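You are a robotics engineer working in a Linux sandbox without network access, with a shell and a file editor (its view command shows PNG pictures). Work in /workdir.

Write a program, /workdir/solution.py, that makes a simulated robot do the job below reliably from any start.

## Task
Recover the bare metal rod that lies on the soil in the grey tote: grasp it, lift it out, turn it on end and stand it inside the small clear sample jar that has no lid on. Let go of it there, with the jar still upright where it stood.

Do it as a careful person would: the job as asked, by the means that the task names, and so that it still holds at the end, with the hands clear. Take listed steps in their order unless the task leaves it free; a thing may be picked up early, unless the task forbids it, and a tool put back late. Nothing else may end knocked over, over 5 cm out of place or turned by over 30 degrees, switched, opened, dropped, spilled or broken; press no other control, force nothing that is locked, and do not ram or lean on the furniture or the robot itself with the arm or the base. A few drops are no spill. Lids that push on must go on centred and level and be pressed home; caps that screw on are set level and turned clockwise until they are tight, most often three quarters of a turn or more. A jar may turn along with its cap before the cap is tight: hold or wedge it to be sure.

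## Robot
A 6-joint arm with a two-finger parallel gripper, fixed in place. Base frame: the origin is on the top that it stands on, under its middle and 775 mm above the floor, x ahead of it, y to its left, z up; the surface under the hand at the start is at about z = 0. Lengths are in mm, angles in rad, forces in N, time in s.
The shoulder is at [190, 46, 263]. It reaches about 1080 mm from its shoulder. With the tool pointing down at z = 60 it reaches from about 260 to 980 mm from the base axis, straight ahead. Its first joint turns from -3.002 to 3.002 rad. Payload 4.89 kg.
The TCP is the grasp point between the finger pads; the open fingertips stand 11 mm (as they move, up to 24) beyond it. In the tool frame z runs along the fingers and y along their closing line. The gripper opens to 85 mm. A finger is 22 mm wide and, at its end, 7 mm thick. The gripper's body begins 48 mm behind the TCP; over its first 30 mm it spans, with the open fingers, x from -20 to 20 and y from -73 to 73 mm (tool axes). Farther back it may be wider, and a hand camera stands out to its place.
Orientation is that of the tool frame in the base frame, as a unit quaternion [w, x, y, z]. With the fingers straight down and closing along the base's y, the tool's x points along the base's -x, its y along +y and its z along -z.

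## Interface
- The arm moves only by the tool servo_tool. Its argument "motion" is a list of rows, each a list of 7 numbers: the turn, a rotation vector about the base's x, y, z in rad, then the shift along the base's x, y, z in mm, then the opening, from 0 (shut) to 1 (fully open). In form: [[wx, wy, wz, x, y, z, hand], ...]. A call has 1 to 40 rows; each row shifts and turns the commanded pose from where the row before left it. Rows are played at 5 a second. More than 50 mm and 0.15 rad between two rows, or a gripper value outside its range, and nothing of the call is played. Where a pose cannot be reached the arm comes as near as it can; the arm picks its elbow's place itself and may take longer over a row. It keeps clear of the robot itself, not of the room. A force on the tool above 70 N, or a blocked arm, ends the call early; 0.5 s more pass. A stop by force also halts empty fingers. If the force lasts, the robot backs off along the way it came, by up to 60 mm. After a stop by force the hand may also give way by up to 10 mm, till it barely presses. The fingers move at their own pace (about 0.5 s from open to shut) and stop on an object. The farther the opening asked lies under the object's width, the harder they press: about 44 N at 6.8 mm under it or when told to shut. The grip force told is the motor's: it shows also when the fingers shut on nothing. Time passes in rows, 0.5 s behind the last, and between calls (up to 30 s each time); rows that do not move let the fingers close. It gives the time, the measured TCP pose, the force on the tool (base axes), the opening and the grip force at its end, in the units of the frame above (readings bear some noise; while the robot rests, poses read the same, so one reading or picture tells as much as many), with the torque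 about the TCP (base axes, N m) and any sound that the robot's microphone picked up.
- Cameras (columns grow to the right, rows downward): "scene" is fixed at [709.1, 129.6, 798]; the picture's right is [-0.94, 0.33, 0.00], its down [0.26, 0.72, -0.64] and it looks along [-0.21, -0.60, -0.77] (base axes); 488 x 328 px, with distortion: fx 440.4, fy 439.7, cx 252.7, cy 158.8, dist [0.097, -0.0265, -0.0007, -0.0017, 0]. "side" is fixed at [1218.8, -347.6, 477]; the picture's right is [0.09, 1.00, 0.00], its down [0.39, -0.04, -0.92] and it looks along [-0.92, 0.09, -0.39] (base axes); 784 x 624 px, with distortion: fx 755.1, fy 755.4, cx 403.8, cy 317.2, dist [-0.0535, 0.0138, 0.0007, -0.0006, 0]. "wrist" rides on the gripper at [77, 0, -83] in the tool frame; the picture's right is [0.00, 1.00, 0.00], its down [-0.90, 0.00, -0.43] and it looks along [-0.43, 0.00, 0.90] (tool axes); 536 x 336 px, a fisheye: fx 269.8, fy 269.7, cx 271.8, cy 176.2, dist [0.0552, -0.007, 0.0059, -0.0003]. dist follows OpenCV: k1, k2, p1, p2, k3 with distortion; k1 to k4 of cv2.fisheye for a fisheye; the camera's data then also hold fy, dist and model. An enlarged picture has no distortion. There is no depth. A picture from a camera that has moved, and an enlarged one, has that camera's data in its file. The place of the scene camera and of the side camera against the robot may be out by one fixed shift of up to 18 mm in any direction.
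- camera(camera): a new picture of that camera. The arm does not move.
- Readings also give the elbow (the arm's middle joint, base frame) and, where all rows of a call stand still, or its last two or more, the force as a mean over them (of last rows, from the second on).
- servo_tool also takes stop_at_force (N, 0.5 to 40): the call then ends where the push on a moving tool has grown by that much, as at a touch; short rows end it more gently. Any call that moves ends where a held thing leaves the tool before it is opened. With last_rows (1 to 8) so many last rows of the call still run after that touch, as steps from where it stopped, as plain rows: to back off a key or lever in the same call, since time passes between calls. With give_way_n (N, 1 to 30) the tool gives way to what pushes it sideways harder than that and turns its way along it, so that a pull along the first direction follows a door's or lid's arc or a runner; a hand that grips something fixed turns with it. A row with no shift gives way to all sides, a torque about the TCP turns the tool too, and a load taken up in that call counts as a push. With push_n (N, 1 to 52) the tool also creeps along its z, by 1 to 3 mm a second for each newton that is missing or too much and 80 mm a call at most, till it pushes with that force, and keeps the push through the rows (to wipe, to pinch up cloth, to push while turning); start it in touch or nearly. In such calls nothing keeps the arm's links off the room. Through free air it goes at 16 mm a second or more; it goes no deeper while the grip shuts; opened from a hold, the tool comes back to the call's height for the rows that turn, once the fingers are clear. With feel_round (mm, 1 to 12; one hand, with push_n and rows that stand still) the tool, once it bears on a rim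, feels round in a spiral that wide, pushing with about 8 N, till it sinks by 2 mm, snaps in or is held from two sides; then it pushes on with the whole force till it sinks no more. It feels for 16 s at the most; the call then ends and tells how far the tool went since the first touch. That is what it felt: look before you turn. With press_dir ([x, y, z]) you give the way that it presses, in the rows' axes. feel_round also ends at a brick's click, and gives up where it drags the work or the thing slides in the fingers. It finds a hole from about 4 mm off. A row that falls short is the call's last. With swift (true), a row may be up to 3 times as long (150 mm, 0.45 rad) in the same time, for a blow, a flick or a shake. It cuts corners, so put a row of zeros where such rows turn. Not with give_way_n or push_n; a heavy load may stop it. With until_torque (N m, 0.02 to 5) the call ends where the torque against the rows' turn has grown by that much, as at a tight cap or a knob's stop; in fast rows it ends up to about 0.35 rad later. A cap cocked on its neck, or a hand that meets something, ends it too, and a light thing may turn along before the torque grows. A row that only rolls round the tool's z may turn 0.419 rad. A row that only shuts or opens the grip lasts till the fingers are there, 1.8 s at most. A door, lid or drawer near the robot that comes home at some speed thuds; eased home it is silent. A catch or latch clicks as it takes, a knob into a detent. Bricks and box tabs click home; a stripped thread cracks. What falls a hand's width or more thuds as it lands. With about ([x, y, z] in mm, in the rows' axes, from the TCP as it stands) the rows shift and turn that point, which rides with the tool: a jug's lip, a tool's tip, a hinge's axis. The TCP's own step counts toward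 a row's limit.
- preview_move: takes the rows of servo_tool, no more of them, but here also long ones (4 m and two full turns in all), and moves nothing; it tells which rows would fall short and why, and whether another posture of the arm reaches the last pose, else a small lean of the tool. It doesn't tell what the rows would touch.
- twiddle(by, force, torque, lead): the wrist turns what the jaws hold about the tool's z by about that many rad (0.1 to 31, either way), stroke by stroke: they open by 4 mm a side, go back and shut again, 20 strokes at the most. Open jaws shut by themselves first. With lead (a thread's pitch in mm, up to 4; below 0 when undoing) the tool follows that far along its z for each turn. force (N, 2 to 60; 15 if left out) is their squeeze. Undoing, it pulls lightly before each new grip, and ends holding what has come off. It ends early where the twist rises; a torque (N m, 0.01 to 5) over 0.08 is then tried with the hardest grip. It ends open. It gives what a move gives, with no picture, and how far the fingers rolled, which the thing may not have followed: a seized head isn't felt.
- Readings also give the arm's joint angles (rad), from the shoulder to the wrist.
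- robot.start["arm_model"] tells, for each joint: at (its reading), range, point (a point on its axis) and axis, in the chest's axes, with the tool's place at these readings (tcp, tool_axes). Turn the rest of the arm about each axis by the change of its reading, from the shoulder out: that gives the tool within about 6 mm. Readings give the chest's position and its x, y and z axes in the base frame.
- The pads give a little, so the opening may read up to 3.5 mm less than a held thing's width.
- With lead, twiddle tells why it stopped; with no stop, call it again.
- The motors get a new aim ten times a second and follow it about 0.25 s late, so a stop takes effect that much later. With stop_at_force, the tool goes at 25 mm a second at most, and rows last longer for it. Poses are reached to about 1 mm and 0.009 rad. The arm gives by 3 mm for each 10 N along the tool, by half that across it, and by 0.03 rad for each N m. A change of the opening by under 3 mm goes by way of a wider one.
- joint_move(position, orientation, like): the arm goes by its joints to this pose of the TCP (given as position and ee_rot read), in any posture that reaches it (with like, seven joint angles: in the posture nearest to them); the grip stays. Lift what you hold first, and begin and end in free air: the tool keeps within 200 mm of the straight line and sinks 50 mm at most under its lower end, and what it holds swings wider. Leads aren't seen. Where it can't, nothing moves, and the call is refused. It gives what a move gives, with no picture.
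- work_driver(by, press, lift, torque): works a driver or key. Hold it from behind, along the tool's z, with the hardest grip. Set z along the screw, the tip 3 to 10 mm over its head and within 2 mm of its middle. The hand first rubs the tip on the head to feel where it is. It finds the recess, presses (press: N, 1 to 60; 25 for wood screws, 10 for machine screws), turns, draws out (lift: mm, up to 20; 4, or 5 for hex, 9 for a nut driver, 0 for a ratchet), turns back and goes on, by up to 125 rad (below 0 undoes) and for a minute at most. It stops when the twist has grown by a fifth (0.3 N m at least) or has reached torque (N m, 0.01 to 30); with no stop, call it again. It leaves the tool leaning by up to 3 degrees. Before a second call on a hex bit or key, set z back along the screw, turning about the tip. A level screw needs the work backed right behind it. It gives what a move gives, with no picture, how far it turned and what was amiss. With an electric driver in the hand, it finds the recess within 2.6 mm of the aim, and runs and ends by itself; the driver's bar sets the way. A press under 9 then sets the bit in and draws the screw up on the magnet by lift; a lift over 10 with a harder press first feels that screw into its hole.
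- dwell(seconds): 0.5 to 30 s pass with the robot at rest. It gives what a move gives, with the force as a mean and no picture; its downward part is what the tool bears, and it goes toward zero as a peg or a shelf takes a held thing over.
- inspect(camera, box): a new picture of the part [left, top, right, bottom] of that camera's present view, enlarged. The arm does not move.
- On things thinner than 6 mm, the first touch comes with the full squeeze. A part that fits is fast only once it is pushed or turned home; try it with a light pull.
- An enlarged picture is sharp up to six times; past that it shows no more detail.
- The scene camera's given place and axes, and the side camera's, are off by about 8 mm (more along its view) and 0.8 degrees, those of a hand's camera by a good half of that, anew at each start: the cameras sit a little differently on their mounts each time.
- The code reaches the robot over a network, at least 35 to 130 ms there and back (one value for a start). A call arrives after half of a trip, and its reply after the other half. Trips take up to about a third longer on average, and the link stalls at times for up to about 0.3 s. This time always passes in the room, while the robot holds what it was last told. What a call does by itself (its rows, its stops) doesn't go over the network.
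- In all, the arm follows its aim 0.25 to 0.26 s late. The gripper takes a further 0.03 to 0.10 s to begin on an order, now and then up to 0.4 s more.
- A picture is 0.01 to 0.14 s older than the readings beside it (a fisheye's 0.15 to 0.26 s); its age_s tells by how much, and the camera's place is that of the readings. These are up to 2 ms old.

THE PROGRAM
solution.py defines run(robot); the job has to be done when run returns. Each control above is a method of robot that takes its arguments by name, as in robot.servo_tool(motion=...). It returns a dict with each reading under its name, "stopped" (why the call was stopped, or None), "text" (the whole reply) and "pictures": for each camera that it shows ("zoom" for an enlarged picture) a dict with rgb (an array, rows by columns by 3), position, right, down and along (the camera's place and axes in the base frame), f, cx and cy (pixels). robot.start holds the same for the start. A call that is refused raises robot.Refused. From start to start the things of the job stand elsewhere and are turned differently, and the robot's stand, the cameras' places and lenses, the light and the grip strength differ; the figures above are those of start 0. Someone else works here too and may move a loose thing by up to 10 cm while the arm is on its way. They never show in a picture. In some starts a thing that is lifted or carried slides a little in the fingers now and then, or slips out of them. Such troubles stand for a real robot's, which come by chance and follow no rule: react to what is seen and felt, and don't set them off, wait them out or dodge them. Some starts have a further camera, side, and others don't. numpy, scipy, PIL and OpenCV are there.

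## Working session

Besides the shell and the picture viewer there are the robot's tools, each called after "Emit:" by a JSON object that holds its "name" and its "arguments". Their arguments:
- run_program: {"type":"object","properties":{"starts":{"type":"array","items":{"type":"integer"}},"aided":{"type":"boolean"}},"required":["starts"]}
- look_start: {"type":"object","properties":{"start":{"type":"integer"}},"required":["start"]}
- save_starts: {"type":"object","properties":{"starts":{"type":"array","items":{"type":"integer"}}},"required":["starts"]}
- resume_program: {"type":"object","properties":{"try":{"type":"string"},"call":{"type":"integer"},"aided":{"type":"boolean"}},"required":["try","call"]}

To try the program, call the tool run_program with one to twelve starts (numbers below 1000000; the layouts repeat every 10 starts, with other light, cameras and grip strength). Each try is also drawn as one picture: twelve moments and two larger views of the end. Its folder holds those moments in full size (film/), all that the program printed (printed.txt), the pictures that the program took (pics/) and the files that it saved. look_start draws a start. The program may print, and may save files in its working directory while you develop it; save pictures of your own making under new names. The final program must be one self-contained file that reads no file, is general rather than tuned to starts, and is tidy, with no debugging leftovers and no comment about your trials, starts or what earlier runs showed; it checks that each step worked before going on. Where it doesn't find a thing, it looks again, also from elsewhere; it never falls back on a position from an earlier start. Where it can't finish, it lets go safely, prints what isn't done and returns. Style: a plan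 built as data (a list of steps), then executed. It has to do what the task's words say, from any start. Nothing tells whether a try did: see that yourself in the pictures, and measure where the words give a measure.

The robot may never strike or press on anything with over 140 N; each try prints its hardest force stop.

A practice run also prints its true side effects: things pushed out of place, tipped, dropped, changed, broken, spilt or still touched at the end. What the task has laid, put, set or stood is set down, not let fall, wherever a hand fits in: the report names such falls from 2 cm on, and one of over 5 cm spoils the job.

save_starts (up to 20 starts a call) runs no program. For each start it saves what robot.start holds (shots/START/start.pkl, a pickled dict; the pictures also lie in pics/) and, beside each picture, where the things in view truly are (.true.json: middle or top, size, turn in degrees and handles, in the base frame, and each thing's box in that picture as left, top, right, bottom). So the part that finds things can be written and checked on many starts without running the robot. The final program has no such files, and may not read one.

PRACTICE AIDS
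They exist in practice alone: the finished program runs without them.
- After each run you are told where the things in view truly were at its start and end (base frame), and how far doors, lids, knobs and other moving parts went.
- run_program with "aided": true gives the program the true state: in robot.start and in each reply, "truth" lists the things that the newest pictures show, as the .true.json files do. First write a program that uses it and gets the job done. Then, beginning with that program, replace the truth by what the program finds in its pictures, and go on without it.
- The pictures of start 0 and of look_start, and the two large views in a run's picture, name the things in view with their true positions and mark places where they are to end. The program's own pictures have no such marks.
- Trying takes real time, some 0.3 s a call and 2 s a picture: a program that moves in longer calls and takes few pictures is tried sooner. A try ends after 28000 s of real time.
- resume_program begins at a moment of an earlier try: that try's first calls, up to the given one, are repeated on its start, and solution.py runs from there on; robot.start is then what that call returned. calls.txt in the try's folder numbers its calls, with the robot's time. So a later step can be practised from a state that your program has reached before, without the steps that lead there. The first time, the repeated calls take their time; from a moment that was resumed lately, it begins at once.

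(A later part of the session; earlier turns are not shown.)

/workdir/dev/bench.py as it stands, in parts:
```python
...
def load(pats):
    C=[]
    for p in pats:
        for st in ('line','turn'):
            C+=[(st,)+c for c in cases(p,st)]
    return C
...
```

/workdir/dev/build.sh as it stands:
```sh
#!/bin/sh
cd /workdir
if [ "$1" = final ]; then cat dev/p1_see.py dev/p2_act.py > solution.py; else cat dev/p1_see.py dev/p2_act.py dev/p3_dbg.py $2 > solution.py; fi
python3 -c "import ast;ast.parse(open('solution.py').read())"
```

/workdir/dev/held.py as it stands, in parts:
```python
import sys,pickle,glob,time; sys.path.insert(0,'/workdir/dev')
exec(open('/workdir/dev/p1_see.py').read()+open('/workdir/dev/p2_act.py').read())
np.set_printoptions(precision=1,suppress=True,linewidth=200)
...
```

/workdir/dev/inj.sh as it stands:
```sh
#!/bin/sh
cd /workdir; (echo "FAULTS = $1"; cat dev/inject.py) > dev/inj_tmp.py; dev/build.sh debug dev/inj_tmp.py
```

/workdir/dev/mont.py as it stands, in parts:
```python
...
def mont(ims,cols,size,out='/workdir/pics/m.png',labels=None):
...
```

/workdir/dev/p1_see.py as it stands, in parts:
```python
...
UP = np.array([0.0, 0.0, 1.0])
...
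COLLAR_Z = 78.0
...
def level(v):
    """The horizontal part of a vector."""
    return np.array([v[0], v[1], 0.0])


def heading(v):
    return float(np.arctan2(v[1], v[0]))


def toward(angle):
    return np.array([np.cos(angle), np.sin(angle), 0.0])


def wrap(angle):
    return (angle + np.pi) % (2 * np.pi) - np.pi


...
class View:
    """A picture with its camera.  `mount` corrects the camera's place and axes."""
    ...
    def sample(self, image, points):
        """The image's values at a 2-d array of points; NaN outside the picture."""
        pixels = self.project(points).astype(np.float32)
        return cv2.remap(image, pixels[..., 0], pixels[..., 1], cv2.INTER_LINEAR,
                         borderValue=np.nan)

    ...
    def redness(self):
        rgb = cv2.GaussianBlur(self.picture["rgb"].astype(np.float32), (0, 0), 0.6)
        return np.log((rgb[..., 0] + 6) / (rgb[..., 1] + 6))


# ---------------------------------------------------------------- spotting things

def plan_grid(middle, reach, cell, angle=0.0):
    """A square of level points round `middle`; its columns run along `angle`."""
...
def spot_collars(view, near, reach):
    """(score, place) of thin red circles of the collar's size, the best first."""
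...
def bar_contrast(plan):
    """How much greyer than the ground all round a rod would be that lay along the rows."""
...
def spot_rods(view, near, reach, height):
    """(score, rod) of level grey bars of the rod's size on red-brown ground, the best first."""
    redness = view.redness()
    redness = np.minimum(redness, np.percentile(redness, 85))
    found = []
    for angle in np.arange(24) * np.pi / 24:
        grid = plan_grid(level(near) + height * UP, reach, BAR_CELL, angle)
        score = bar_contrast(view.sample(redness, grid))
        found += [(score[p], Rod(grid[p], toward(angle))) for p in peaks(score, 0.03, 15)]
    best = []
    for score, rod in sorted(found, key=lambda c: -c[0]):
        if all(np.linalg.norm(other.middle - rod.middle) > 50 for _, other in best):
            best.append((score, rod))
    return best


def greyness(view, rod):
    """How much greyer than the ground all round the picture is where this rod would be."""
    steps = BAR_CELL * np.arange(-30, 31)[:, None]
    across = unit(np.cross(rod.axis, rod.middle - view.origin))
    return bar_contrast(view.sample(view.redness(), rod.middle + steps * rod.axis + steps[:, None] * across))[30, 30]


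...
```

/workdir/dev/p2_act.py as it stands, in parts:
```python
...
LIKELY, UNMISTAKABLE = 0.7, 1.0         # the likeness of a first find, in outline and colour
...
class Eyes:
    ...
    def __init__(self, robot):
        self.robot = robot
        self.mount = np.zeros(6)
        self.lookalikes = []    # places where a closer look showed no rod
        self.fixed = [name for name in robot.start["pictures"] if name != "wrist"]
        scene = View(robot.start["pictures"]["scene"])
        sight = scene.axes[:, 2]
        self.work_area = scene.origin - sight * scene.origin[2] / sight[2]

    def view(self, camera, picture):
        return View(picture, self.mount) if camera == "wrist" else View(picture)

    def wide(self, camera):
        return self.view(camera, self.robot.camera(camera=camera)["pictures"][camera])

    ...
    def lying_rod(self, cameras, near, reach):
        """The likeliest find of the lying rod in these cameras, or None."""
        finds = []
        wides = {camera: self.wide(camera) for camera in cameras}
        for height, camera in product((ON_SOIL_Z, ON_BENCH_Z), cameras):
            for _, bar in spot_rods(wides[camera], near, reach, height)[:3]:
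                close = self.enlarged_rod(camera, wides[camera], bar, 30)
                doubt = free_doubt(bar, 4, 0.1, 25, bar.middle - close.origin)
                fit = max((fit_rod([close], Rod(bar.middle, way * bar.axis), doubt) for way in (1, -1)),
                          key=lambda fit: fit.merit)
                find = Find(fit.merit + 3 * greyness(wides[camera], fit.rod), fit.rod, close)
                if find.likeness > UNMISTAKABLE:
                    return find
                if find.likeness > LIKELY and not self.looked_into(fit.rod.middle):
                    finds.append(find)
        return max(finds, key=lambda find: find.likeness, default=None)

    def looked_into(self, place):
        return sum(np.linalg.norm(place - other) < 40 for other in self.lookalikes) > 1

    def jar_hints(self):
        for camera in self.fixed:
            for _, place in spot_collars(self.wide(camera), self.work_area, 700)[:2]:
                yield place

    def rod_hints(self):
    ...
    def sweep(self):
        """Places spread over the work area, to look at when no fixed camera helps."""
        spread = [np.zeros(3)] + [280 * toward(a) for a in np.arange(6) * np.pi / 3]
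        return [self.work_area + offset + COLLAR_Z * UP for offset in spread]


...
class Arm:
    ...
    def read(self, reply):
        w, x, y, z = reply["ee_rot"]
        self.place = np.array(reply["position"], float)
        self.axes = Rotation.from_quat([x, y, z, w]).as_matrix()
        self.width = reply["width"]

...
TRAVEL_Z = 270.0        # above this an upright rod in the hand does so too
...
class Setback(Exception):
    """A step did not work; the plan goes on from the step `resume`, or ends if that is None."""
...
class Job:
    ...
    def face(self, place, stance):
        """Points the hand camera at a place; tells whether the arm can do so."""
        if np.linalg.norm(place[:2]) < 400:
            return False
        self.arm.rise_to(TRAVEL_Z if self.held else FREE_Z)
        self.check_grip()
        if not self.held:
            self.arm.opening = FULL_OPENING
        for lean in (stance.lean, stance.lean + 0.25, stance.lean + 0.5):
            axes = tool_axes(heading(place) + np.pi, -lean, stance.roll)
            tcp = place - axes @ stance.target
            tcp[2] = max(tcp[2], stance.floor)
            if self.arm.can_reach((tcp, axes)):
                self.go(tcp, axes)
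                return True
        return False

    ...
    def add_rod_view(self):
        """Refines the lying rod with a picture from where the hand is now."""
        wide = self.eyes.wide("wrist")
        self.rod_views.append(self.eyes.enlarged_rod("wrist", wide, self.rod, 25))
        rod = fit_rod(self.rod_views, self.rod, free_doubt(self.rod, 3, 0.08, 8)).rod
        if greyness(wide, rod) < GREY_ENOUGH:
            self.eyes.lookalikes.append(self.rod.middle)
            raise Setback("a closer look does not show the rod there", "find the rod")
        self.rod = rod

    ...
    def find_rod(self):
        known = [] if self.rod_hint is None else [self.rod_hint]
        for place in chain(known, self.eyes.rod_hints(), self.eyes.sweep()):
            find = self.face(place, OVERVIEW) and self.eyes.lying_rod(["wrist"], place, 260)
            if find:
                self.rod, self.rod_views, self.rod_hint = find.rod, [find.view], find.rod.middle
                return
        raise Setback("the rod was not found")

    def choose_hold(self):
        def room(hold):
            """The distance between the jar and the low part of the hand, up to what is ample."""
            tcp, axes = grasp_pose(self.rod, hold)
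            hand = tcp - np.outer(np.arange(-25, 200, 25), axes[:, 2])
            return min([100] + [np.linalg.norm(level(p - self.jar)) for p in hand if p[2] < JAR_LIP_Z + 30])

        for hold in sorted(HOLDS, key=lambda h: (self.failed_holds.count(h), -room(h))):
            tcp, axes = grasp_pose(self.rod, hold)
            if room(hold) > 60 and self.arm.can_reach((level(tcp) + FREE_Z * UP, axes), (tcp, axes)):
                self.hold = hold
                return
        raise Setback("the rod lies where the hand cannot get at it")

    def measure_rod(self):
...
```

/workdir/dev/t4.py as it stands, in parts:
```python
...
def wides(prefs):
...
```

```bash
cd /workdir; for s in 57 58; do echo "### $s"; sed -n '1,/== find the jar/p;/== find the rod/,/== measure/p' runs/014_start$s/trace.txt | cut -c1-200 | awk 'NR<75' | grep -v -e 'q \[[0-4].\] m [0-4]' ; done
cat > /tmp/a.py <<'E'
import sys; sys.path.insert(0,'/workdir/dev')
from held import *; from mont import mont
Z=[]
for s in (57,58):
    L=pickle.load(open(f'runs/014_start{s}/log.pkl','rb'))
    Z+=[e for e in L if e[1].startswith('look')][:2]+[e for e in L if e[1].startswith('find the rod')][:2]
mont([list(e[4]['pictures'].values())[0]['rgb'] for e in Z],4,(400,330),labels=[e[0] for e in Z])
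E
python3 /tmp/a.py
```

```text
### 57
FAULTS [('noside', 'look')]
INJECT noside []
== look over the bench
      truth [([725.0, -205.0, 82.0], 17.0, 88), ([596.0, -640.0, 47.0], 41.0, 0)]
       spot_rods [(0.62, [1230.0, -473.0, 80.0]), (0.21, [1332.0, -661.0, 80.0]), (0.12, [764.0, -153.0, 80.0]), (0.09, [1289.0, -462.0, 80.0])]
       fit_rod [1223.6 -474.    81.5] ax [98.6 14.1 -8.9] q [95] m 75
       fit_rod [1261.9 -468.    64.5] ax [-98.1 -14.8  12.5] q [74] m 61
       grey 0.388
== find the jar
== find the rod
     20 would fall short: row 4, 5 (row 4: joint 3 at its end (1 is at the shoulder); short by 89.0 mm and 0.087 rad; no clear posture reaches the last pose f
     21 would fall short: row 4 (row 4: joint 3 at its end (1 is at the shoulder); short by 119.0 mm and 0.105 rad; no clear posture reaches the last pose fro
     22 would fall short: row 4 (row 4: joint 3 at its end (1 is at the shoulder); short by 25.0 mm and 0.017 rad; no clear posture reaches the last pose from
       spot_rods [(0.64, [1230.0, -473.0, 80.0]), (0.19, [1329.0, -661.0, 80.0]), (0.1, [1292.0, -462.0, 80.0]), (0.08, [1267.0, -679.0, 80.0])]
       fit_rod [1221.7 -474.    83.5] ax [98.6 15.2 -7.2] q [98] m 77
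       fit_rod [1235.4 -472.    77. ] ax [-98.1 -14.7  12.5] q [75] m 61
       grey 0.505
     25 would fall short: row 4, 5 (row 4: joint 3 at its end (1 is at the shoulder); short by 88.0 mm and 0.087 rad; no clear posture reaches the last pose f
     26 would fall short: row 4 (row 4: joint 3 at its end (1 is at the shoulder); short by 117.0 mm and 0.105 rad; no clear posture reaches the last pose fro
     27 would fall short: row 4 (row 4: joint 3 at its end (1 is at the shoulder); short by 24.0 mm and 0.017 rad; no clear posture reaches the last pose from
    29 t25.3 rows 15 at [853.9, -205.8, 283.3] w 85.2 F [0.2, -0.4, -0.7] 
       spot_rods [(0.05, [1008.0, -123.0, 80.0]), (0.05, [968.0, -81.0, 80.0]), (0.04, [949.0, -240.0, 80.0]), (0.04, [1110.0, -227.0, 80.0])]
       grey -0.009
       grey -0.000
       grey 0.011
       spot_rods [(0.06, [1062.0, -92.0, 12.0]), (0.06, [988.0, -18.0, 12.0]), (0.05, [1117.0, -149.0, 12.0]), (0.05, [1003.0, -258.0, 12.0])]
       grey 0.003
       grey -0.002
       grey 0.010
     37 would fall short: row 2 (row 2: joint 3 at its end (1 is at the shoulder); short by 113.0 mm and 0.017 rad; no clear posture reaches the last pose fro
    39 t29.5 rows 8 at [1072.3, -193.3, 271.5] w 85.2 F [-0.3, 0.3, 0.1] 
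  SETBACK the arm was held up
== find the rod
     40 would fall short: row 1, 2 (row 1: joint 3 at its end (1 is at the shoulder); short by 132.0 mm and 0.157 rad; no clear posture reaches the last pose 
     41 would fall short: row 1, 2 (row 1: joint 3 at its end (1 is at the shoulder); short by 110.0 mm and 0.087 rad; no clear posture reaches the last pose 
     42 would fall short: row 1, 2 (row 1: joint 3 at its end (1 is at the shoulder); short by 25.0 mm and 0.035 rad; no clear posture reaches the last pose f
       spot_rods [(0.62, [1227.0, -473.0, 80.0]), (0.2, [1332.0, -661.0, 80.0]), (0.12, [765.0, -149.0, 80.0]), (0.08, [1267.0, -679.0, 80.0])]
       fit_rod [1239.3 -471.4   75. ] ax [98.6 15.2 -6.9] q [92] m 73
       fit_rod [1259.6 -468.1   65.4] ax [-98.2 -14.2  12.7] q [78] m 63
       grey 0.464
     45 would fall short: row 1, 2 (row 1: joint 3 at its end (1 is at the shoulder); short by 133.0 mm and 0.157 rad; no clear posture reaches the last pose 
     46 would fall short: row 1, 2 (row 1: joint 3 at its end (1 is at the shoulder); short by 116.0 mm and 0.105 rad; no clear posture reaches the last pose 
     47 would fall short: row 1, 2 (row 1: joint 3 at its end (1 is at the shoulder); short by 62.0 mm and 0.087 rad; no clear posture reaches the last pose f
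    49 t33.3 rows 8 at [850.0, -203.7, 285.5] w 85.2 F [-0.3, 0.1, 0.5] 
       spot_rods [(0.04, [1025.0, -140.0, 80.0]), (0.04, [979.0, -93.0, 80.0]), (0.04, [907.0, -204.0, 80.0]), (0.03, [946.0, -238.0, 80.0])]
       fit_rod [ 999.6 -144.7   94.8] ax [-72.1  69.3   2.3] q [52] m 36
       fit_rod [1025.  -139.3   70.2] ax [ 79.2 -59.1 -15.4] q [53] m 37
       grey 0.004
       grey -0.020
       grey 0.002
       spot_rods [(0.06, [1119.0, -151.0, 12.0]), (0.05, [1025.0, -57.0, 12.0]), (0.05, [1074.0, -106.0, 12.0]), (0.05, [1005.0, -260.0, 12.0])]
       grey 0.003
       grey 0.004
### 58
FAULTS [('noside', 'look')]
INJECT noside []
== look over the bench
      truth [([690.0, -169.0, 82.0], 17.0, 88), ([559.0, -434.0, 47.0], -17.0, 0)]
       spot_rods [(0.51, [1148.0, -461.0, 80.0]), (0.14, [719.0, -146.0, 80.0]), (0.12, [282.0, -46.0, 80.0]), (0.11, [1207.0, -451.0, 80.0])]
       fit_rod [1178.8 -460.1   65.5] ax [99.2 10.6 -6.3] q [73] m 62
       fit_rod [1198.8 -457.9   59.2] ax [-99.1 -10.7   8. ] q [92] m 73
       grey 0.287
== find the jar
== find the rod
     20 would fall short: row 4, 5 (row 4: joint 3 at its end (1 is at the shoulder); short by 32.0 mm and 0.035 rad; no clear posture reaches the last pose f
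     21 would fall short: row 4 (row 4: joint 3 at its end (1 is at the shoulder); short by 70.0 mm and 0.052 rad; no clear posture reaches the last pose from
    23 t24.7 rows 16 at [1044.3, -398.6, 272.2] w 85.3 F [-0.6, -0.7, 0.5] 
      truth [([690.0, -169.0, 82.0], 17.0, 88), ([1367.0, -365.0, 47.0], -49.0, 0)]
       spot_rods [(0.27, [1190.0, -690.0, 80.0]), (0.16, [1130.0, -516.0, 80.0]), (0.15, [1282.0, -644.0, 80.0]), (0.05, [1199.0, -578.0, 80.0])]
       fit_rod [1210.9 -716.8   67.5] ax [-66.8  74.    8. ] q [67] m 45
       fit_rod [1206.9 -709.4   69.7] ax [ 63.8 -76.6  -8.4] q [101] m 75
       grey 0.119
== choose a hold
     26 would fall short: row 1, 2, 3, 4, 5, 6, 7, 8, 9 (row 1: joint 3 at its end (1 is at the shoulder); short by 46.0 mm and 0.192 rad; no clear posture re
     27 would fall short: row 1, 2, 3, 4, 5, 6, 7, 8, 9, 10, 11, 12, 13, 14 (row 1: joint 3 at its end (1 is at the shoulder); short by 18.0 mm and 0.175 rad;
  SETBACK the rod lies where the hand cannot get at it
```

View /workdir/pics/m.png

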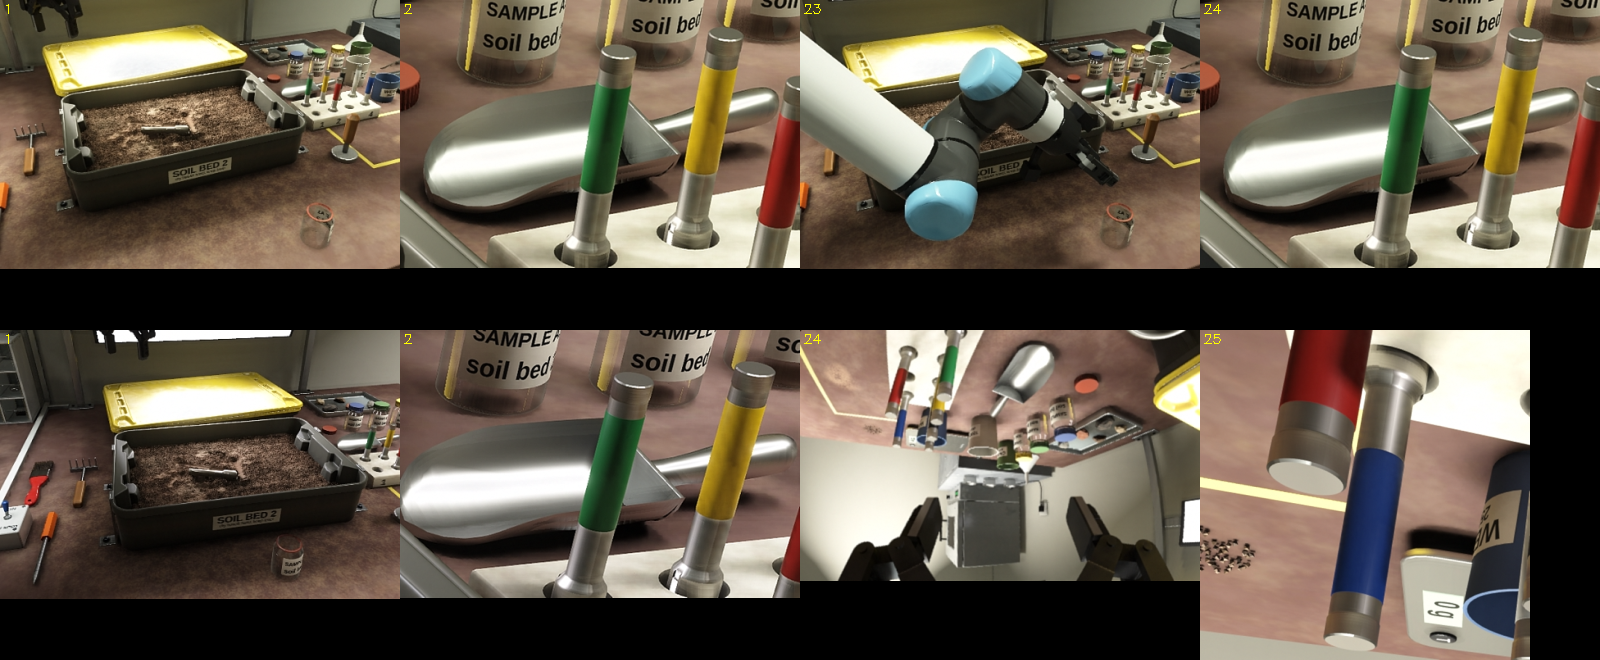

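```bash
cd /workdir; python3 - <<'E'
import pickle,glob,numpy as np
np.set_printoptions(precision=2,suppress=True)
for f in sorted(glob.glob('shots/*/start.pkl'))[:20]:
    s=pickle.load(open(f,'rb')); p=s['pictures']['scene']; o=np.array(p['position']); a=np.array(p['along'])
    print(f.split('/')[1],s['position'],s['ee_rot'],'scene',o.round(),(o-a*o[2]/a[2]).round(),list(s['pictures']))
E
for d in runs/014*; do sed -n '/== find the jar/,/== calib/p' $d/trace.txt | grep -m1 spot_coll; done
```

```text
0 [355.7, -435.4, 334.3] [0.0, 0.0, 1.0, 0.0] scene [709. 130. 798.] [ 488. -497.    0.] ['scene', 'wrist', 'side']
1 [505.3, -75.5, 321.6] [0.0, 0.0, 1.0, 0.0] scene [  19. -741.  678.] [ 758. -204.    0.] ['scene', 'wrist', 'side']
10 [536.6, -357.2, 352.1] [0.0, 0.0, 1.0, 0.0] scene [1067. -156.  704.] [ 375. -311.    0.] ['scene', 'wrist', 'side']
11 [414.9, -357.1, 378.0] [0.0, 0.0, 1.0, 0.0] scene [ 768. -723.  860.] [ 406. -232.    0.] ['scene', 'wrist', 'side']
12 [605.4, -154.9, 401.1] [0.0, 0.0, 1.0, 0.0] scene [967. -92. 792.] [ 403. -336.    0.] ['scene', 'wrist', 'side']
13 [252.8, -418.6, 375.8] [0.0, 0.0, 1.0, 0.0] scene [1007. -589.  827.] [ 409. -292.    0.] ['scene', 'wrist', 'side']
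14 [525.6, -192.0, 318.0] [0.0, -0.001, 1.0, 0.0] scene [ 931. -438.  859.] [ 349. -323.    0.] ['scene', 'wrist', 'side']
15 [525.9, -132.2, 314.2] [0.0, 0.0, 1.0, 0.0] scene [-121. -809.  942.] [ 786. -157.    0.] ['scene', 'wrist', 'side']
16 [385.0, -493.4, 400.7] [0.0, 0.0, 1.0, 0.0] scene [ 817.  311. 1094.] [ 438. -508.    0.] ['scene', 'wrist', 'side']
17 [223.7, -593.5, 333.1] [0.0, 0.0, 1.0, 0.0] scene [  624. -1049.   692.] [ 390. -188.    0.] ['scene', 'wrist', 'side']
18 [546.5, -202.7, 317.0] [0.0, -0.001, 1.0, 0.0] scene [ 952. -489.  733.] [ 350. -165.    0.] ['scene', 'wrist', 'side']
19 [171.6, -517.2, 381.4] [0.0, 0.0, 1.0, 0.0] scene [  903. -1137.   714.] [ 429. -315.    0.] ['scene', 'wrist', 'side']
2 [436.7, -153.3, 321.1] [0.0, -0.001, 1.0, 0.0] scene [ 667. -883.  592.] [473. -16.   0.] ['scene', 'wrist', 'side']
3 [482.1, -399.5, 352.5] [0.0, 0.0, 1.0, 0.0] scene [ 881. -829.  753.] [ 466. -212.    0.] ['scene', 'wrist', 'side']
4 [538.6, -67.4, 316.2] [0.0, 0.0, 1.0, 0.0] scene [ 829. -737.  786.] [ 375. -189.    0.] ['scene', 'wrist', 'side']
5 [443.2, 80.1, 388.8] [0.0, 0.0, 1.0, 0.0] scene [1013. -177.  872.] [ 391. -277.    0.] ['scene', 'wrist', 'side']
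6 [614.0, 188.2, 395.4] [0.0, 0.0, 1.0, 0.0] scene [1039. -303.  879.] [434. -95.   0.] ['scene', 'wrist', 'side']
7 [459.6, -63.3, 340.1] [0.0, -0.002, 1.0, -0.001] scene [1061. -147.  809.] [ 416. -398.    0.] ['scene', 'wrist', 'side']
8 [386.3, -501.4, 373.4] [0.0, 0.0, 1.0, 0.0] scene [1142. -344.  582.] [ 236. -268.    0.] ['scene', 'wrist', 'side']
9 [276.8, -526.2, 347.2] [0.0, 0.0, 1.0, 0.0] scene [984. -84. 875.] [ 491. -518.   -0.] ['scene', 'wrist', 'side']
       spot_collars [(0.11, [563.0, -439.0, 78.0])]
       spot_collars [(0.12, [472.0, -632.0, 78.0])]
       spot_collars [(0.09, [585.0, -497.0, 78.0])]
       spot_collars [(0.15, [656.0, -624.0, 78.0])]
       spot_collars [(0.15, [461.0, -601.0, 78.0])]
       spot_collars [(0.08, [575.0, -586.0, 78.0])]
       spot_collars [(0.09, [528.0, -442.0, 78.0])]
       spot_collars [(0.12, [622.0, -628.0, 78.0])]
       spot_collars [(0.1, [576.0, -426.0, 78.0])]
       spot_collars [(0.12, [817.0, -672.0, 78.0])]
```

```bash
cd /workdir; python3 - <<'E'
def rep(a,b):
    global s
    assert s.count(a)==1,a
    s=s.replace(a,b)
p='dev/p1_see.py'; s=open(p).read()
rep('''        return np.log((rgb[..., 0] + 6) / (rgb[..., 1] + 6))
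''','''        return np.log((rgb[..., 0] + 6) / (rgb[..., 1] + 6))

    def tint(self):
        """Low on bare metal, also under a greenish cast; higher on brown, green and blue."""
        return np.abs(self.redness() + 0.12)
''')
rep('''    redness = view.redness()
    redness = np.minimum(redness, np.percentile(redness, 85))
''','''    tint = view.tint()
    tint = np.minimum(tint, np.percentile(tint, 85))
''')
rep("bar_contrast(view.sample(redness, grid))","bar_contrast(view.sample(tint, grid))")
rep('''    return bar_contrast(view.sample(view.redness(), rod.middle + steps * rod.axis + steps[:, None] * across))[30, 30]
''','''    plan = view.sample(view.tint(), rod.middle + steps * rod.axis + steps[:, None] * across)
    return bar_contrast(plan)[30, 30]
''')
rep('''def wrap(angle):''','''def within_reach(place):
    return 400 < np.linalg.norm(place[:2]) < 1150


def wrap(angle):''')
open(p,'w').write(s)
p='dev/p2_act.py'; s=open(p).read()
rep('''        self.lookalikes = []    # places where a closer look showed no rod
''','''        self.false_leads = []   # places where a find of the rod came to nothing
''')
rep('''        self.work_area = scene.origin - sight * scene.origin[2] / sight[2]
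''','''        self.work_area = level(scene.origin + sight * (TRAVEL_Z - scene.origin[2]) / sight[2])
''')
rep('''            for _, bar in spot_rods(wides[camera], near, reach, height)[:3]:
''','''            bars = [bar for _, bar in spot_rods(wides[camera], near, reach, height) if self.worth_a_look(bar)]
            for bar in bars[:3]:
''')
rep('''                if find.likeness > UNMISTAKABLE:
                    return find
                if find.likeness > LIKELY and not self.looked_into(fit.rod.middle):
                    finds.append(find)
''','''                if find.likeness > LIKELY and self.worth_a_look(find.rod):
                    if find.likeness > UNMISTAKABLE:
                        return find
                    finds.append(find)
''')
rep('''    def looked_into(self, place):
        return sum(np.linalg.norm(place - other) < 40 for other in self.lookalikes) > 1
''','''    def worth_a_look(self, rod):
        misled = sum(np.linalg.norm(rod.middle - place) < 40 for place in self.false_leads)
        return within_reach(rod.middle) and misled < 2
''')
rep('''            for _, place in spot_collars(self.wide(camera), self.work_area, 700)[:2]:
                yield place
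''','''            collars = spot_collars(self.wide(camera), self.work_area, 700)
            yield from [place for _, place in collars if within_reach(place)][:2]
''')
rep('''        spread = [np.zeros(3)] + [280 * toward(a) for a in np.arange(6) * np.pi / 3]
        return [self.work_area + offset + COLLAR_Z * UP for offset in spread]
''','''        return [distance * toward(heading(self.work_area) + angle) + COLLAR_Z * UP
                for angle in (0.0, -0.4, 0.4) for distance in (620, 880)]
''')
rep('''        if np.linalg.norm(place[:2]) < 400:
''','''        if not within_reach(place):
''')
rep("self.eyes.lookalikes.append(self.rod.middle)","self.eyes.false_leads.append(self.rod.middle)")
rep('''        raise Setback("the rod lies where the hand cannot get at it")
''','''        self.eyes.false_leads.append(self.rod.middle)
        raise Setback("the hand cannot get at what was found", "find the rod")
''')
rep('''raise Setback("the rod was not found")''','''raise Setback("no rod was found that the hand can get at")''')
open(p,'w').write(s)
E
cat > dev/t6.py <<'E'
import sys; sys.path.insert(0,'/workdir/dev')
from held import *
# rank of the true rod / jar in the fixed cameras' first pictures and in the wrist overview
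import re
for d in sorted(sum([glob.glob('/workdir/runs/'+p) for p in sys.argv[1:]],[])):
    L=pickle.load(open(d+'/log.pkl','rb'))
    try: c=np.array([float(x) for x in re.findall(r'-?[\d.]+',open(d+'/trace.txt').read().split('== grasp')[0].split('fit_rod')[-1])[:3]])
    except Exception: continue
    t=[t for t in L[0][4].get('truth',[]) if t['name']=='thick metal rod']
    if t: c=np.array(t[0]['centre'])
    s=d[-12:]; sc=None
    for e in L:
        if e[2]!='camera' or not e[1].startswith(('look','find the rod')) or e[0]>30: continue
        cam=e[3]['camera']; v=View(e[4]['pictures'][cam],e[5] if cam=='wrist' else np.zeros(6))
        if sc is None: a=v.axes[:,2]; sc=level(v.origin+a*(270-v.origin[2])/a[2])
        b=[x for x in spot_rods(v,c+[17,23,0] if cam=='wrist' else sc,260 if cam=='wrist' else 600,80) if within_reach(x[1].middle)]
        k=[i for i,(_,r) in enumerate(b) if np.linalg.norm(level(r.middle-c))<70]
        o=[x for x,r in b if np.linalg.norm(level(r.middle-c))>70]
        s+=f" | {cam} {k[0] if k else 9} {b[k[0]][0] if k else 0:.2f}/{o[0] if o else 0:.2f}"
    print(s,flush=True)
E
(python3 dev/t6.py '008*' '009*' '014*' > /tmp/o1.txt &  python3 dev/t6.py '007*' '011*' '012*' > /tmp/o2.txt; wait); cat /tmp/o1.txt /tmp/o2.txt | wc -l; cat /tmp/o1.txt /tmp/o2.txt | grep -E 'scene [1-9]|wrist [1-9]|wrist 0 0\.0'; grep -E 'start5[78]' /tmp/o1.txt;  cat /tmp/o1.txt /tmp/o2.txt | grep -o 'scene 0 [0-9./]*' | sort | head -5
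```

```text
68
/014_start57 | scene 0 0.12/0.05 | scene 9 0.00/0.06 | wrist 9 0.00/0.05
/014_start58 | scene 0 0.14/0.08 | wrist 9 0.00/0.00
/009_start57 | scene 0 0.12/0.05 | side 0 0.15/0.03 | wrist 0 0.12/0.05
/009_start58 | scene 0 0.14/0.08 | side 0 0.12/0.08 | wrist 0 0.13/0.06
/014_start57 | scene 0 0.12/0.05 | scene 9 0.00/0.06 | wrist 9 0.00/0.05
/014_start58 | scene 0 0.14/0.08 | wrist 9 0.00/0.00
scene 0 0.12/0.05
scene 0 0.12/0.05
scene 0 0.13/0.07
scene 0 0.14/0.08
scene 0 0.14/0.08
```

```bash
cd /workdir; dev/inj.sh "{i:[('noside' if i in (7,8) else 'blind','look')] for i in range(10)}"
```

```text
(no output)
```

Emit:
{"name": "run_program", "arguments": {"starts": [57,58,10,11,2,13,14,15,6,19], "aided": true}}

```text
start 57: the program ran to its end; ended at 63 s after 56 calls; force stops 0; side effects: none; picture: runs/015_start57/film.png
truly, at the start (base frame, mm): thick metal rod middle [725.0, -205.0, 82.0], turned 17.0 degrees; sample jar middle [596.0, -640.0, 47.0], turned 41.0 degrees; hand rake middle [564.0, 133.0, 21.0], turned 45.0 degrees; high spot switch middle [354.0, 112.0, 65.0], turned to 18.0 degrees (shut -18.0, open 18.0); soil probe middle [361.0, 7.0, 10.0], turned 45.0 degrees
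truly, at the end (base frame, mm): thick metal rod middle [594.0, -641.0, 68.0], turned -5.0 degrees; sample jar middle [596.0, -640.0, 47.0], turned 41.0 degrees
truly, parts that move: high spot switch turns from -18 (shut) to 18 (open) degrees: 18 at the start, 18 to 18 on the way, 18 at the end
FAULTS [('noside', 'look')]
Done: the rod stands in the jar.

start 58: the program ran to its end; ended at 64 s after 56 calls; force stops 0; side effects: none; picture: runs/015_start58/film.png
truly, at the start (base frame, mm): thick metal rod middle [690.0, -169.0, 82.0], turned 17.0 degrees; sample jar middle [559.0, -434.0, 47.0], turned -17.0 degrees; hand rake middle [529.0, 169.0, 21.0], turned 45.0 degrees
truly, at the end (base frame, mm): thick metal rod middle [558.0, -434.0, 68.0], turned 8.0 degrees; sample jar middle [559.0, -434.0, 47.0], turned -17.0 degrees
FAULTS [('noside', 'look')]
Done: the rod stands in the jar.

start 10: the program ran to its end; ended at 58 s after 53 calls; force stops 0; side effects: none; picture: runs/015_start10/film.png
truly, at the start (base frame, mm): thick metal rod middle [725.0, -205.0, 82.0], turned 17.0 degrees; sample jar middle [574.0, -431.0, 47.0], turned -169.0 degrees
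truly, at the end (base frame, mm): thick metal rod middle [574.0, -431.0, 68.0], turned 8.0 degrees; sample jar middle [574.0, -431.0, 47.0], turned -169.0 degrees
truly, parts that move: high spot switch turns from -18 (shut) to 18 (open) degrees: 18 at the start, 18 to 18 on the way, 18 at the end
FAULTS [('blind', 'look')]
Done: the rod stands in the jar.

start 11: the program ran to its end; ended at 79 s after 77 calls; force stops 0; side effects: none; picture: runs/015_start11/film.png
truly, at the start (base frame, mm): thick metal rod middle [690.0, -170.0, 82.0], turned 17.0 degrees; sample jar middle [485.0, -634.0, 47.0], turned 31.0 degrees
truly, at the end (base frame, mm): thick metal rod middle [486.0, -634.0, 68.0], turned -4.0 degrees; sample jar middle [485.0, -634.0, 47.0], turned 31.0 degrees
truly, parts that move: high spot switch turns from -18 (shut) to 18 (open) degrees: 18 at the start, 18 to 18 on the way, 18 at the end
FAULTS [('blind', 'look')]
Done: the rod stands in the jar.

start 2: the program ran to its end; ended at 83 s after 77 calls; force stops 0; side effects: none; picture: runs/015_start2/film.png
truly, at the start (base frame, mm): thick metal rod middle [690.0, -169.0, 82.0], turned 17.0 degrees; sample jar middle [592.0, -495.0, 47.0], turned 173.0 degrees; soil probe middle [325.0, 43.0, 10.0], turned 45.0 degrees; high spot switch middle [319.0, 148.0, 65.0], turned to 18.0 degrees (shut -18.0, open 18.0); hand rake middle [529.0, 169.0, 21.0], turned 45.0 degrees
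truly, at the end (base frame, mm): thick metal rod middle [592.0, -493.0, 68.0], turned 8.0 degrees; sample jar middle [592.0, -495.0, 47.0], turned 173.0 degrees
truly, parts that move: high spot switch turns from -18 (shut) to 18 (open) degrees: 18 at the start, 18 to 18 on the way, 18 at the end
FAULTS [('blind', 'look')]
Done: the rod stands in the jar.

start 13: the program ran to its end; ended at 63 s after 56 calls; force stops 0; side effects: none; picture: runs/015_start13/film.png
truly, at the start (base frame, mm): thick metal rod middle [654.0, -134.0, 82.0], turned 17.0 degrees; sample jar middle [659.0, -621.0, 47.0], turned 28.0 degrees
truly, at the end (base frame, mm): thick metal rod middle [658.0, -620.0, 68.0], turned 3.0 degrees; sample jar middle [659.0, -621.0, 47.0], turned 28.0 degrees; soil tamper middle [856.0, -587.0, 68.0], turned -45.0 degrees
FAULTS [('blind', 'look')]
Done: the rod stands in the jar.

start 14: the program ran to its end; ended at 60 s after 53 calls; force stops 0; side effects: none; picture: runs/015_start14/film.png
truly, at the start (base frame, mm): thick metal rod middle [690.0, -169.0, 82.0], turned 17.0 degrees; sample jar middle [468.0, -600.0, 47.0], turned -72.0 degrees; soil probe middle [325.0, 43.0, 10.0], turned 45.0 degrees
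truly, at the end (base frame, mm): thick metal rod middle [468.0, -598.0, 68.0], turned -3.0 degrees; sample jar middle [468.0, -600.0, 47.0], turned -72.0 degrees
FAULTS [('blind', 'look')]
Done: the rod stands in the jar.

start 15: the program ran to its end; ended at 60 s after 53 calls; force stops 0; side effects: none; picture: runs/015_start15/film.png
truly, at the start (base frame, mm): thick metal rod middle [690.0, -169.0, 82.0], turned 17.0 degrees; sample jar middle [579.0, -577.0, 47.0], turned 89.0 degrees; soil probe middle [325.0, 43.0, 10.0], turned 45.0 degrees; hand rake middle [529.0, 169.0, 21.0], turned 45.0 degrees; high spot switch middle [319.0, 148.0, 65.0], turned to 18.0 degrees (shut -18.0, open 18.0)
truly, at the end (base frame, mm): thick metal rod middle [579.0, -576.0, 68.0], turned 3.0 degrees; sample jar middle [579.0, -577.0, 47.0], turned 89.0 degrees
truly, parts that move: high spot switch turns from -18 (shut) to 18 (open) degrees: 18 at the start, 18 to 18 on the way, 18 at the end
FAULTS [('blind', 'look')]
Done: the rod stands in the jar.

start 6: the program ran to its end; ended at 66 s after 59 calls; force stops 0; side effects: none; picture: runs/015_start6/film.png
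truly, at the start (base frame, mm): thick metal rod middle [725.0, -205.0, 82.0], turned 17.0 degrees; sample jar middle [520.0, -434.0, 47.0], turned 120.0 degrees; hand rake middle [564.0, 133.0, 21.0], turned 45.0 degrees; dusting brush middle [513.0, 251.0, 8.0], turned 45.0 degrees; bench spray bottle trigger middle [503.0, 525.0, 180.0], turned to -0.0 degrees (shut 0.0, open 20.0); high spot switch middle [354.0, 112.0, 65.0], turned to 18.0 degrees (shut -18.0, open 18.0); bench spray bottle middle [495.0, 495.0, 112.0], turned -105.0 degrees; light bar switch middle [311.0, 155.0, 65.0], turned to 18.0 degrees (shut -18.0, open 18.0)
truly, at the end (base frame, mm): thick metal rod middle [519.0, -434.0, 68.0], turned 8.0 degrees; sample jar middle [520.0, -434.0, 47.0], turned 120.0 degrees
truly, parts that move: bench spray bottle trigger turns from 0 (shut) to 20 (open) degrees: -0 at the start, -0 to -0 on the way, -0 at the end; high spot switch turns from -18 (shut) to 18 (open) degrees: 18 at the start, 18 to 18 on the way, 18 at the end; light bar switch turns from -18 (shut) to 18 (open) degrees: 18 at the start, 18 to 18 on the way, 18 at the end
FAULTS [('blind', 'look')]
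Done: the rod stands in the jar.

start 19: the program ran to its end; ended at 84 s after 81 calls; force stops 0; side effects: none; picture: runs/015_start19/film.png
truly, at the start (base frame, mm): thick metal rod middle [725.0, -205.0, 82.0], turned 17.0 degrees; sample jar middle [815.0, -685.0, 47.0], turned -64.0 degrees
truly, at the end (base frame, mm): thick metal rod middle [815.0, -686.0, 68.0], turned 9.0 degrees; sample jar middle [815.0, -685.0, 47.0], turned -64.0 degrees; soil tamper middle [926.0, -658.0, 68.0], turned -45.0 degrees; sleeved rod middle [1103.0, -594.0, 80.0], turned 5.0 degrees; sleeved rod middle [1103.0, -509.0, 80.0], turned 155.0 degrees
truly, parts that move: high spot switch turns from -18 (shut) to 18 (open) degrees: 18 at the start, 18 to 18 on the way, 18 at the end
FAULTS [('blind', 'look')]
Done: the rod stands in the jar.
```

```bash
cd /workdir; dev/build.sh debug
```

```text
(no output)
```

Emit:
{"name": "run_program", "arguments": {"starts": [200,201,202,203,204,205,206,207,208,209,210,211]}}

```text
start 200: the program ran to its end; ended at 61 s after 57 calls; force stops 0; side effects: none; picture: runs/016_start200/film.png
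truly, at the start (base frame, mm): thick metal rod middle [725.0, -205.0, 82.0], turned 17.0 degrees; sample jar middle [574.0, -431.0, 47.0], turned -169.0 degrees
truly, at the end (base frame, mm): thick metal rod middle [573.0, -431.0, 68.0], turned 10.0 degrees; sample jar middle [574.0, -431.0, 47.0], turned -169.0 degrees
Done: the rod stands in the jar.

start 201: the program ran to its end; ended at 66 s after 61 calls; force stops 0; side effects: none; picture: runs/016_start201/film.png
truly, at the start (base frame, mm): thick metal rod middle [690.0, -169.0, 82.0], turned 17.0 degrees; sample jar middle [485.0, -633.0, 47.0], turned 31.0 degrees; high spot switch middle [319.0, 148.0, 65.0], turned to 18.0 degrees (shut -18.0, open 18.0); soil probe middle [325.0, 43.0, 10.0], turned 45.0 degrees; hand rake middle [529.0, 169.0, 21.0], turned 45.0 degrees; light bar switch middle [276.0, 191.0, 65.0], turned to 18.0 degrees (shut -18.0, open 18.0); low spot switch middle [232.0, 234.0, 65.0], turned to 18.0 degrees (shut -18.0, open 18.0); dusting brush middle [477.0, 287.0, 8.0], turned 45.0 degrees
truly, at the end (base frame, mm): thick metal rod middle [485.0, -633.0, 68.0], turned -7.0 degrees; sample jar middle [485.0, -633.0, 47.0], turned 31.0 degrees
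truly, parts that move: high spot switch turns from -18 (shut) to 18 (open) degrees: 18 at the start, 18 to 18 on the way, 18 at the end; light bar switch turns from -18 (shut) to 18 (open) degrees: 18 at the start, 18 to 18 on the way, 18 at the end; low spot switch turns from -18 (shut) to 18 (open) degrees: 18 at the start, 18 to 18 on the way, 18 at the end
Done: the rod stands in the jar.

start 202: the program ran to its end; ended at 74 s after 71 calls; force stops 0; side effects: none; picture: runs/016_start202/film.png
truly, at the start (base frame, mm): thick metal rod middle [690.0, -169.0, 82.0], turned 17.0 degrees; sample jar middle [592.0, -495.0, 47.0], turned 173.0 degrees; hand rake middle [529.0, 169.0, 21.0], turned 45.0 degrees; soil probe middle [325.0, 43.0, 10.0], turned 45.0 degrees; high spot switch middle [319.0, 148.0, 65.0], turned to 18.0 degrees (shut -18.0, open 18.0)
truly, at the end (base frame, mm): thick metal rod middle [593.0, -496.0, 68.0], turned 7.0 degrees; sample jar middle [592.0, -495.0, 47.0], turned 173.0 degrees
truly, parts that move: high spot switch turns from -18 (shut) to 18 (open) degrees: 18 at the start, 18 to 18 on the way, 18 at the end
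Done: the rod stands in the jar.

start 203: the program ran to its end; ended at 63 s after 57 calls; force stops 0; side effects: none; picture: runs/016_start203/film.png
truly, at the start (base frame, mm): thick metal rod middle [654.0, -134.0, 82.0], turned 17.0 degrees; sample jar middle [659.0, -621.0, 47.0], turned 28.0 degrees
truly, at the end (base frame, mm): thick metal rod middle [659.0, -621.0, 68.0], turned 3.0 degrees; sample jar middle [659.0, -621.0, 47.0], turned 28.0 degrees; soil tamper middle [856.0, -587.0, 68.0], turned -45.0 degrees
Done: the rod stands in the jar.

start 204: the program ran to its end; ended at 65 s after 57 calls; force stops 0; side effects: none; picture: runs/016_start204/film.png
truly, at the start (base frame, mm): thick metal rod middle [690.0, -170.0, 82.0], turned 17.0 degrees; sample jar middle [467.0, -600.0, 47.0], turned -72.0 degrees; hand rake middle [529.0, 168.0, 21.0], turned 45.0 degrees
truly, at the end (base frame, mm): thick metal rod middle [467.0, -599.0, 68.0], turned -5.0 degrees; sample jar middle [467.0, -600.0, 47.0], turned -72.0 degrees
Done: the rod stands in the jar.

start 205: the program ran to its end; ended at 66 s after 57 calls; force stops 0; side effects: none; picture: runs/016_start205/film.png
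truly, at the start (base frame, mm): thick metal rod middle [690.0, -169.0, 82.0], turned 17.0 degrees; sample jar middle [579.0, -577.0, 47.0], turned 89.0 degrees
truly, at the end (base frame, mm): thick metal rod middle [578.0, -577.0, 68.0], turned 4.0 degrees; sample jar middle [579.0, -577.0, 47.0], turned 89.0 degrees
Done: the rod stands in the jar.

start 206: the program ran to its end; ended at 62 s after 57 calls; force stops 0; side effects: none; picture: runs/016_start206/film.png
truly, at the start (base frame, mm): thick metal rod middle [725.0, -205.0, 82.0], turned 17.0 degrees; sample jar middle [521.0, -434.0, 47.0], turned 120.0 degrees; high spot switch middle [354.0, 112.0, 65.0], turned to 18.0 degrees (shut -18.0, open 18.0); light bar switch middle [311.0, 156.0, 65.0], turned to 18.0 degrees (shut -18.0, open 18.0); soil probe middle [361.0, 7.0, 10.0], turned 45.0 degrees; low spot switch middle [268.0, 199.0, 65.0], turned to 18.0 degrees (shut -18.0, open 18.0); hand rake middle [564.0, 133.0, 21.0], turned 45.0 degrees; dusting brush middle [513.0, 251.0, 8.0], turned 45.0 degrees
truly, at the end (base frame, mm): thick metal rod middle [520.0, -435.0, 68.0], turned 7.0 degrees; sample jar middle [521.0, -434.0, 47.0], turned 120.0 degrees
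truly, parts that move: high spot switch turns from -18 (shut) to 18 (open) degrees: 18 at the start, 18 to 18 on the way, 18 at the end; light bar switch turns from -18 (shut) to 18 (open) degrees: 18 at the start, 18 to 18 on the way, 18 at the end; low spot switch turns from -18 (shut) to 18 (open) degrees: 18 at the start, 18 to 18 on the way, 18 at the end
Done: the rod stands in the jar.

start 207: the program ran to its end; ended at 65 s after 57 calls; force stops 0; side effects: none; picture: runs/016_start207/film.png
truly, at the start (base frame, mm): thick metal rod middle [725.0, -205.0, 82.0], turned 17.0 degrees; sample jar middle [595.0, -641.0, 47.0], turned 41.0 degrees
truly, at the end (base frame, mm): thick metal rod middle [596.0, -640.0, 68.0], turned 1.0 degrees; sample jar middle [595.0, -641.0, 47.0], turned 41.0 degrees
Done: the rod stands in the jar.

start 208: the program ran to its end; ended at 61 s after 57 calls; force stops 0; side effects: none; picture: runs/016_start208/film.png
truly, at the start (base frame, mm): thick metal rod middle [690.0, -169.0, 82.0], turned 17.0 degrees; sample jar middle [559.0, -434.0, 47.0], turned -17.0 degrees
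truly, at the end (base frame, mm): thick metal rod middle [559.0, -434.0, 68.0], turned 9.0 degrees; sample jar middle [559.0, -434.0, 47.0], turned -17.0 degrees
Done: the rod stands in the jar.

start 209: the program ran to its end; ended at 62 s after 60 calls; force stops 0; side effects: none; picture: runs/016_start209/film.png
truly, at the start (base frame, mm): thick metal rod middle [725.0, -205.0, 82.0], turned 17.0 degrees; sample jar middle [816.0, -685.0, 47.0], turned -64.0 degrees; high spot switch middle [354.0, 112.0, 65.0], turned to 18.0 degrees (shut -18.0, open 18.0); hand rake middle [564.0, 133.0, 21.0], turned 45.0 degrees; soil probe middle [361.0, 7.0, 10.0], turned 45.0 degrees; light bar switch middle [311.0, 156.0, 65.0], turned to 18.0 degrees (shut -18.0, open 18.0); dusting brush middle [513.0, 251.0, 8.0], turned 45.0 degrees; low spot switch middle [268.0, 199.0, 65.0], turned to 18.0 degrees (shut -18.0, open 18.0)
truly, at the end (base frame, mm): thick metal rod middle [817.0, -685.0, 68.0], turned 6.0 degrees; sample jar middle [816.0, -685.0, 47.0], turned -64.0 degrees; soil tamper middle [927.0, -657.0, 68.0], turned -45.0 degrees; sleeved rod middle [1103.0, -594.0, 80.0], turned 5.0 degrees; sleeved rod middle [1103.0, -509.0, 80.0], turned 155.0 degrees
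truly, parts that move: high spot switch turns from -18 (shut) to 18 (open) degrees: 18 at the start, 18 to 18 on the way, 18 at the end; light bar switch turns from -18 (shut) to 18 (open) degrees: 18 at the start, 18 to 18 on the way, 18 at the end; low spot switch turns from -18 (shut) to 18 (open) degrees: 18 at the start, 18 to 18 on the way, 18 at the end
Done: the rod stands in the jar.

start 210: the program ran to its end; ended at 64 s after 57 calls; force stops 0; side effects: none; picture: runs/016_start210/film.png
truly, at the start (base frame, mm): thick metal rod middle [725.0, -205.0, 82.0], turned 17.0 degrees; sample jar middle [574.0, -431.0, 47.0], turned -169.0 degrees
truly, at the end (base frame, mm): thick metal rod middle [572.0, -431.0, 68.0], turned 10.0 degrees; sample jar middle [574.0, -431.0, 47.0], turned -169.0 degrees
Done: the rod stands in the jar.

start 211: the program ran to its end; ended at 69 s after 62 calls; force stops 0; side effects: none; picture: runs/016_start211/film.png
truly, at the start (base frame, mm): thick metal rod middle [690.0, -169.0, 82.0], turned 17.0 degrees; sample jar middle [485.0, -633.0, 47.0], turned 31.0 degrees
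truly, at the end (base frame, mm): thick metal rod middle [483.0, -633.0, 68.0], turned -6.0 degrees; sample jar middle [485.0, -633.0, 47.0], turned 31.0 degrees
Done: the rod stands in the jar.
```

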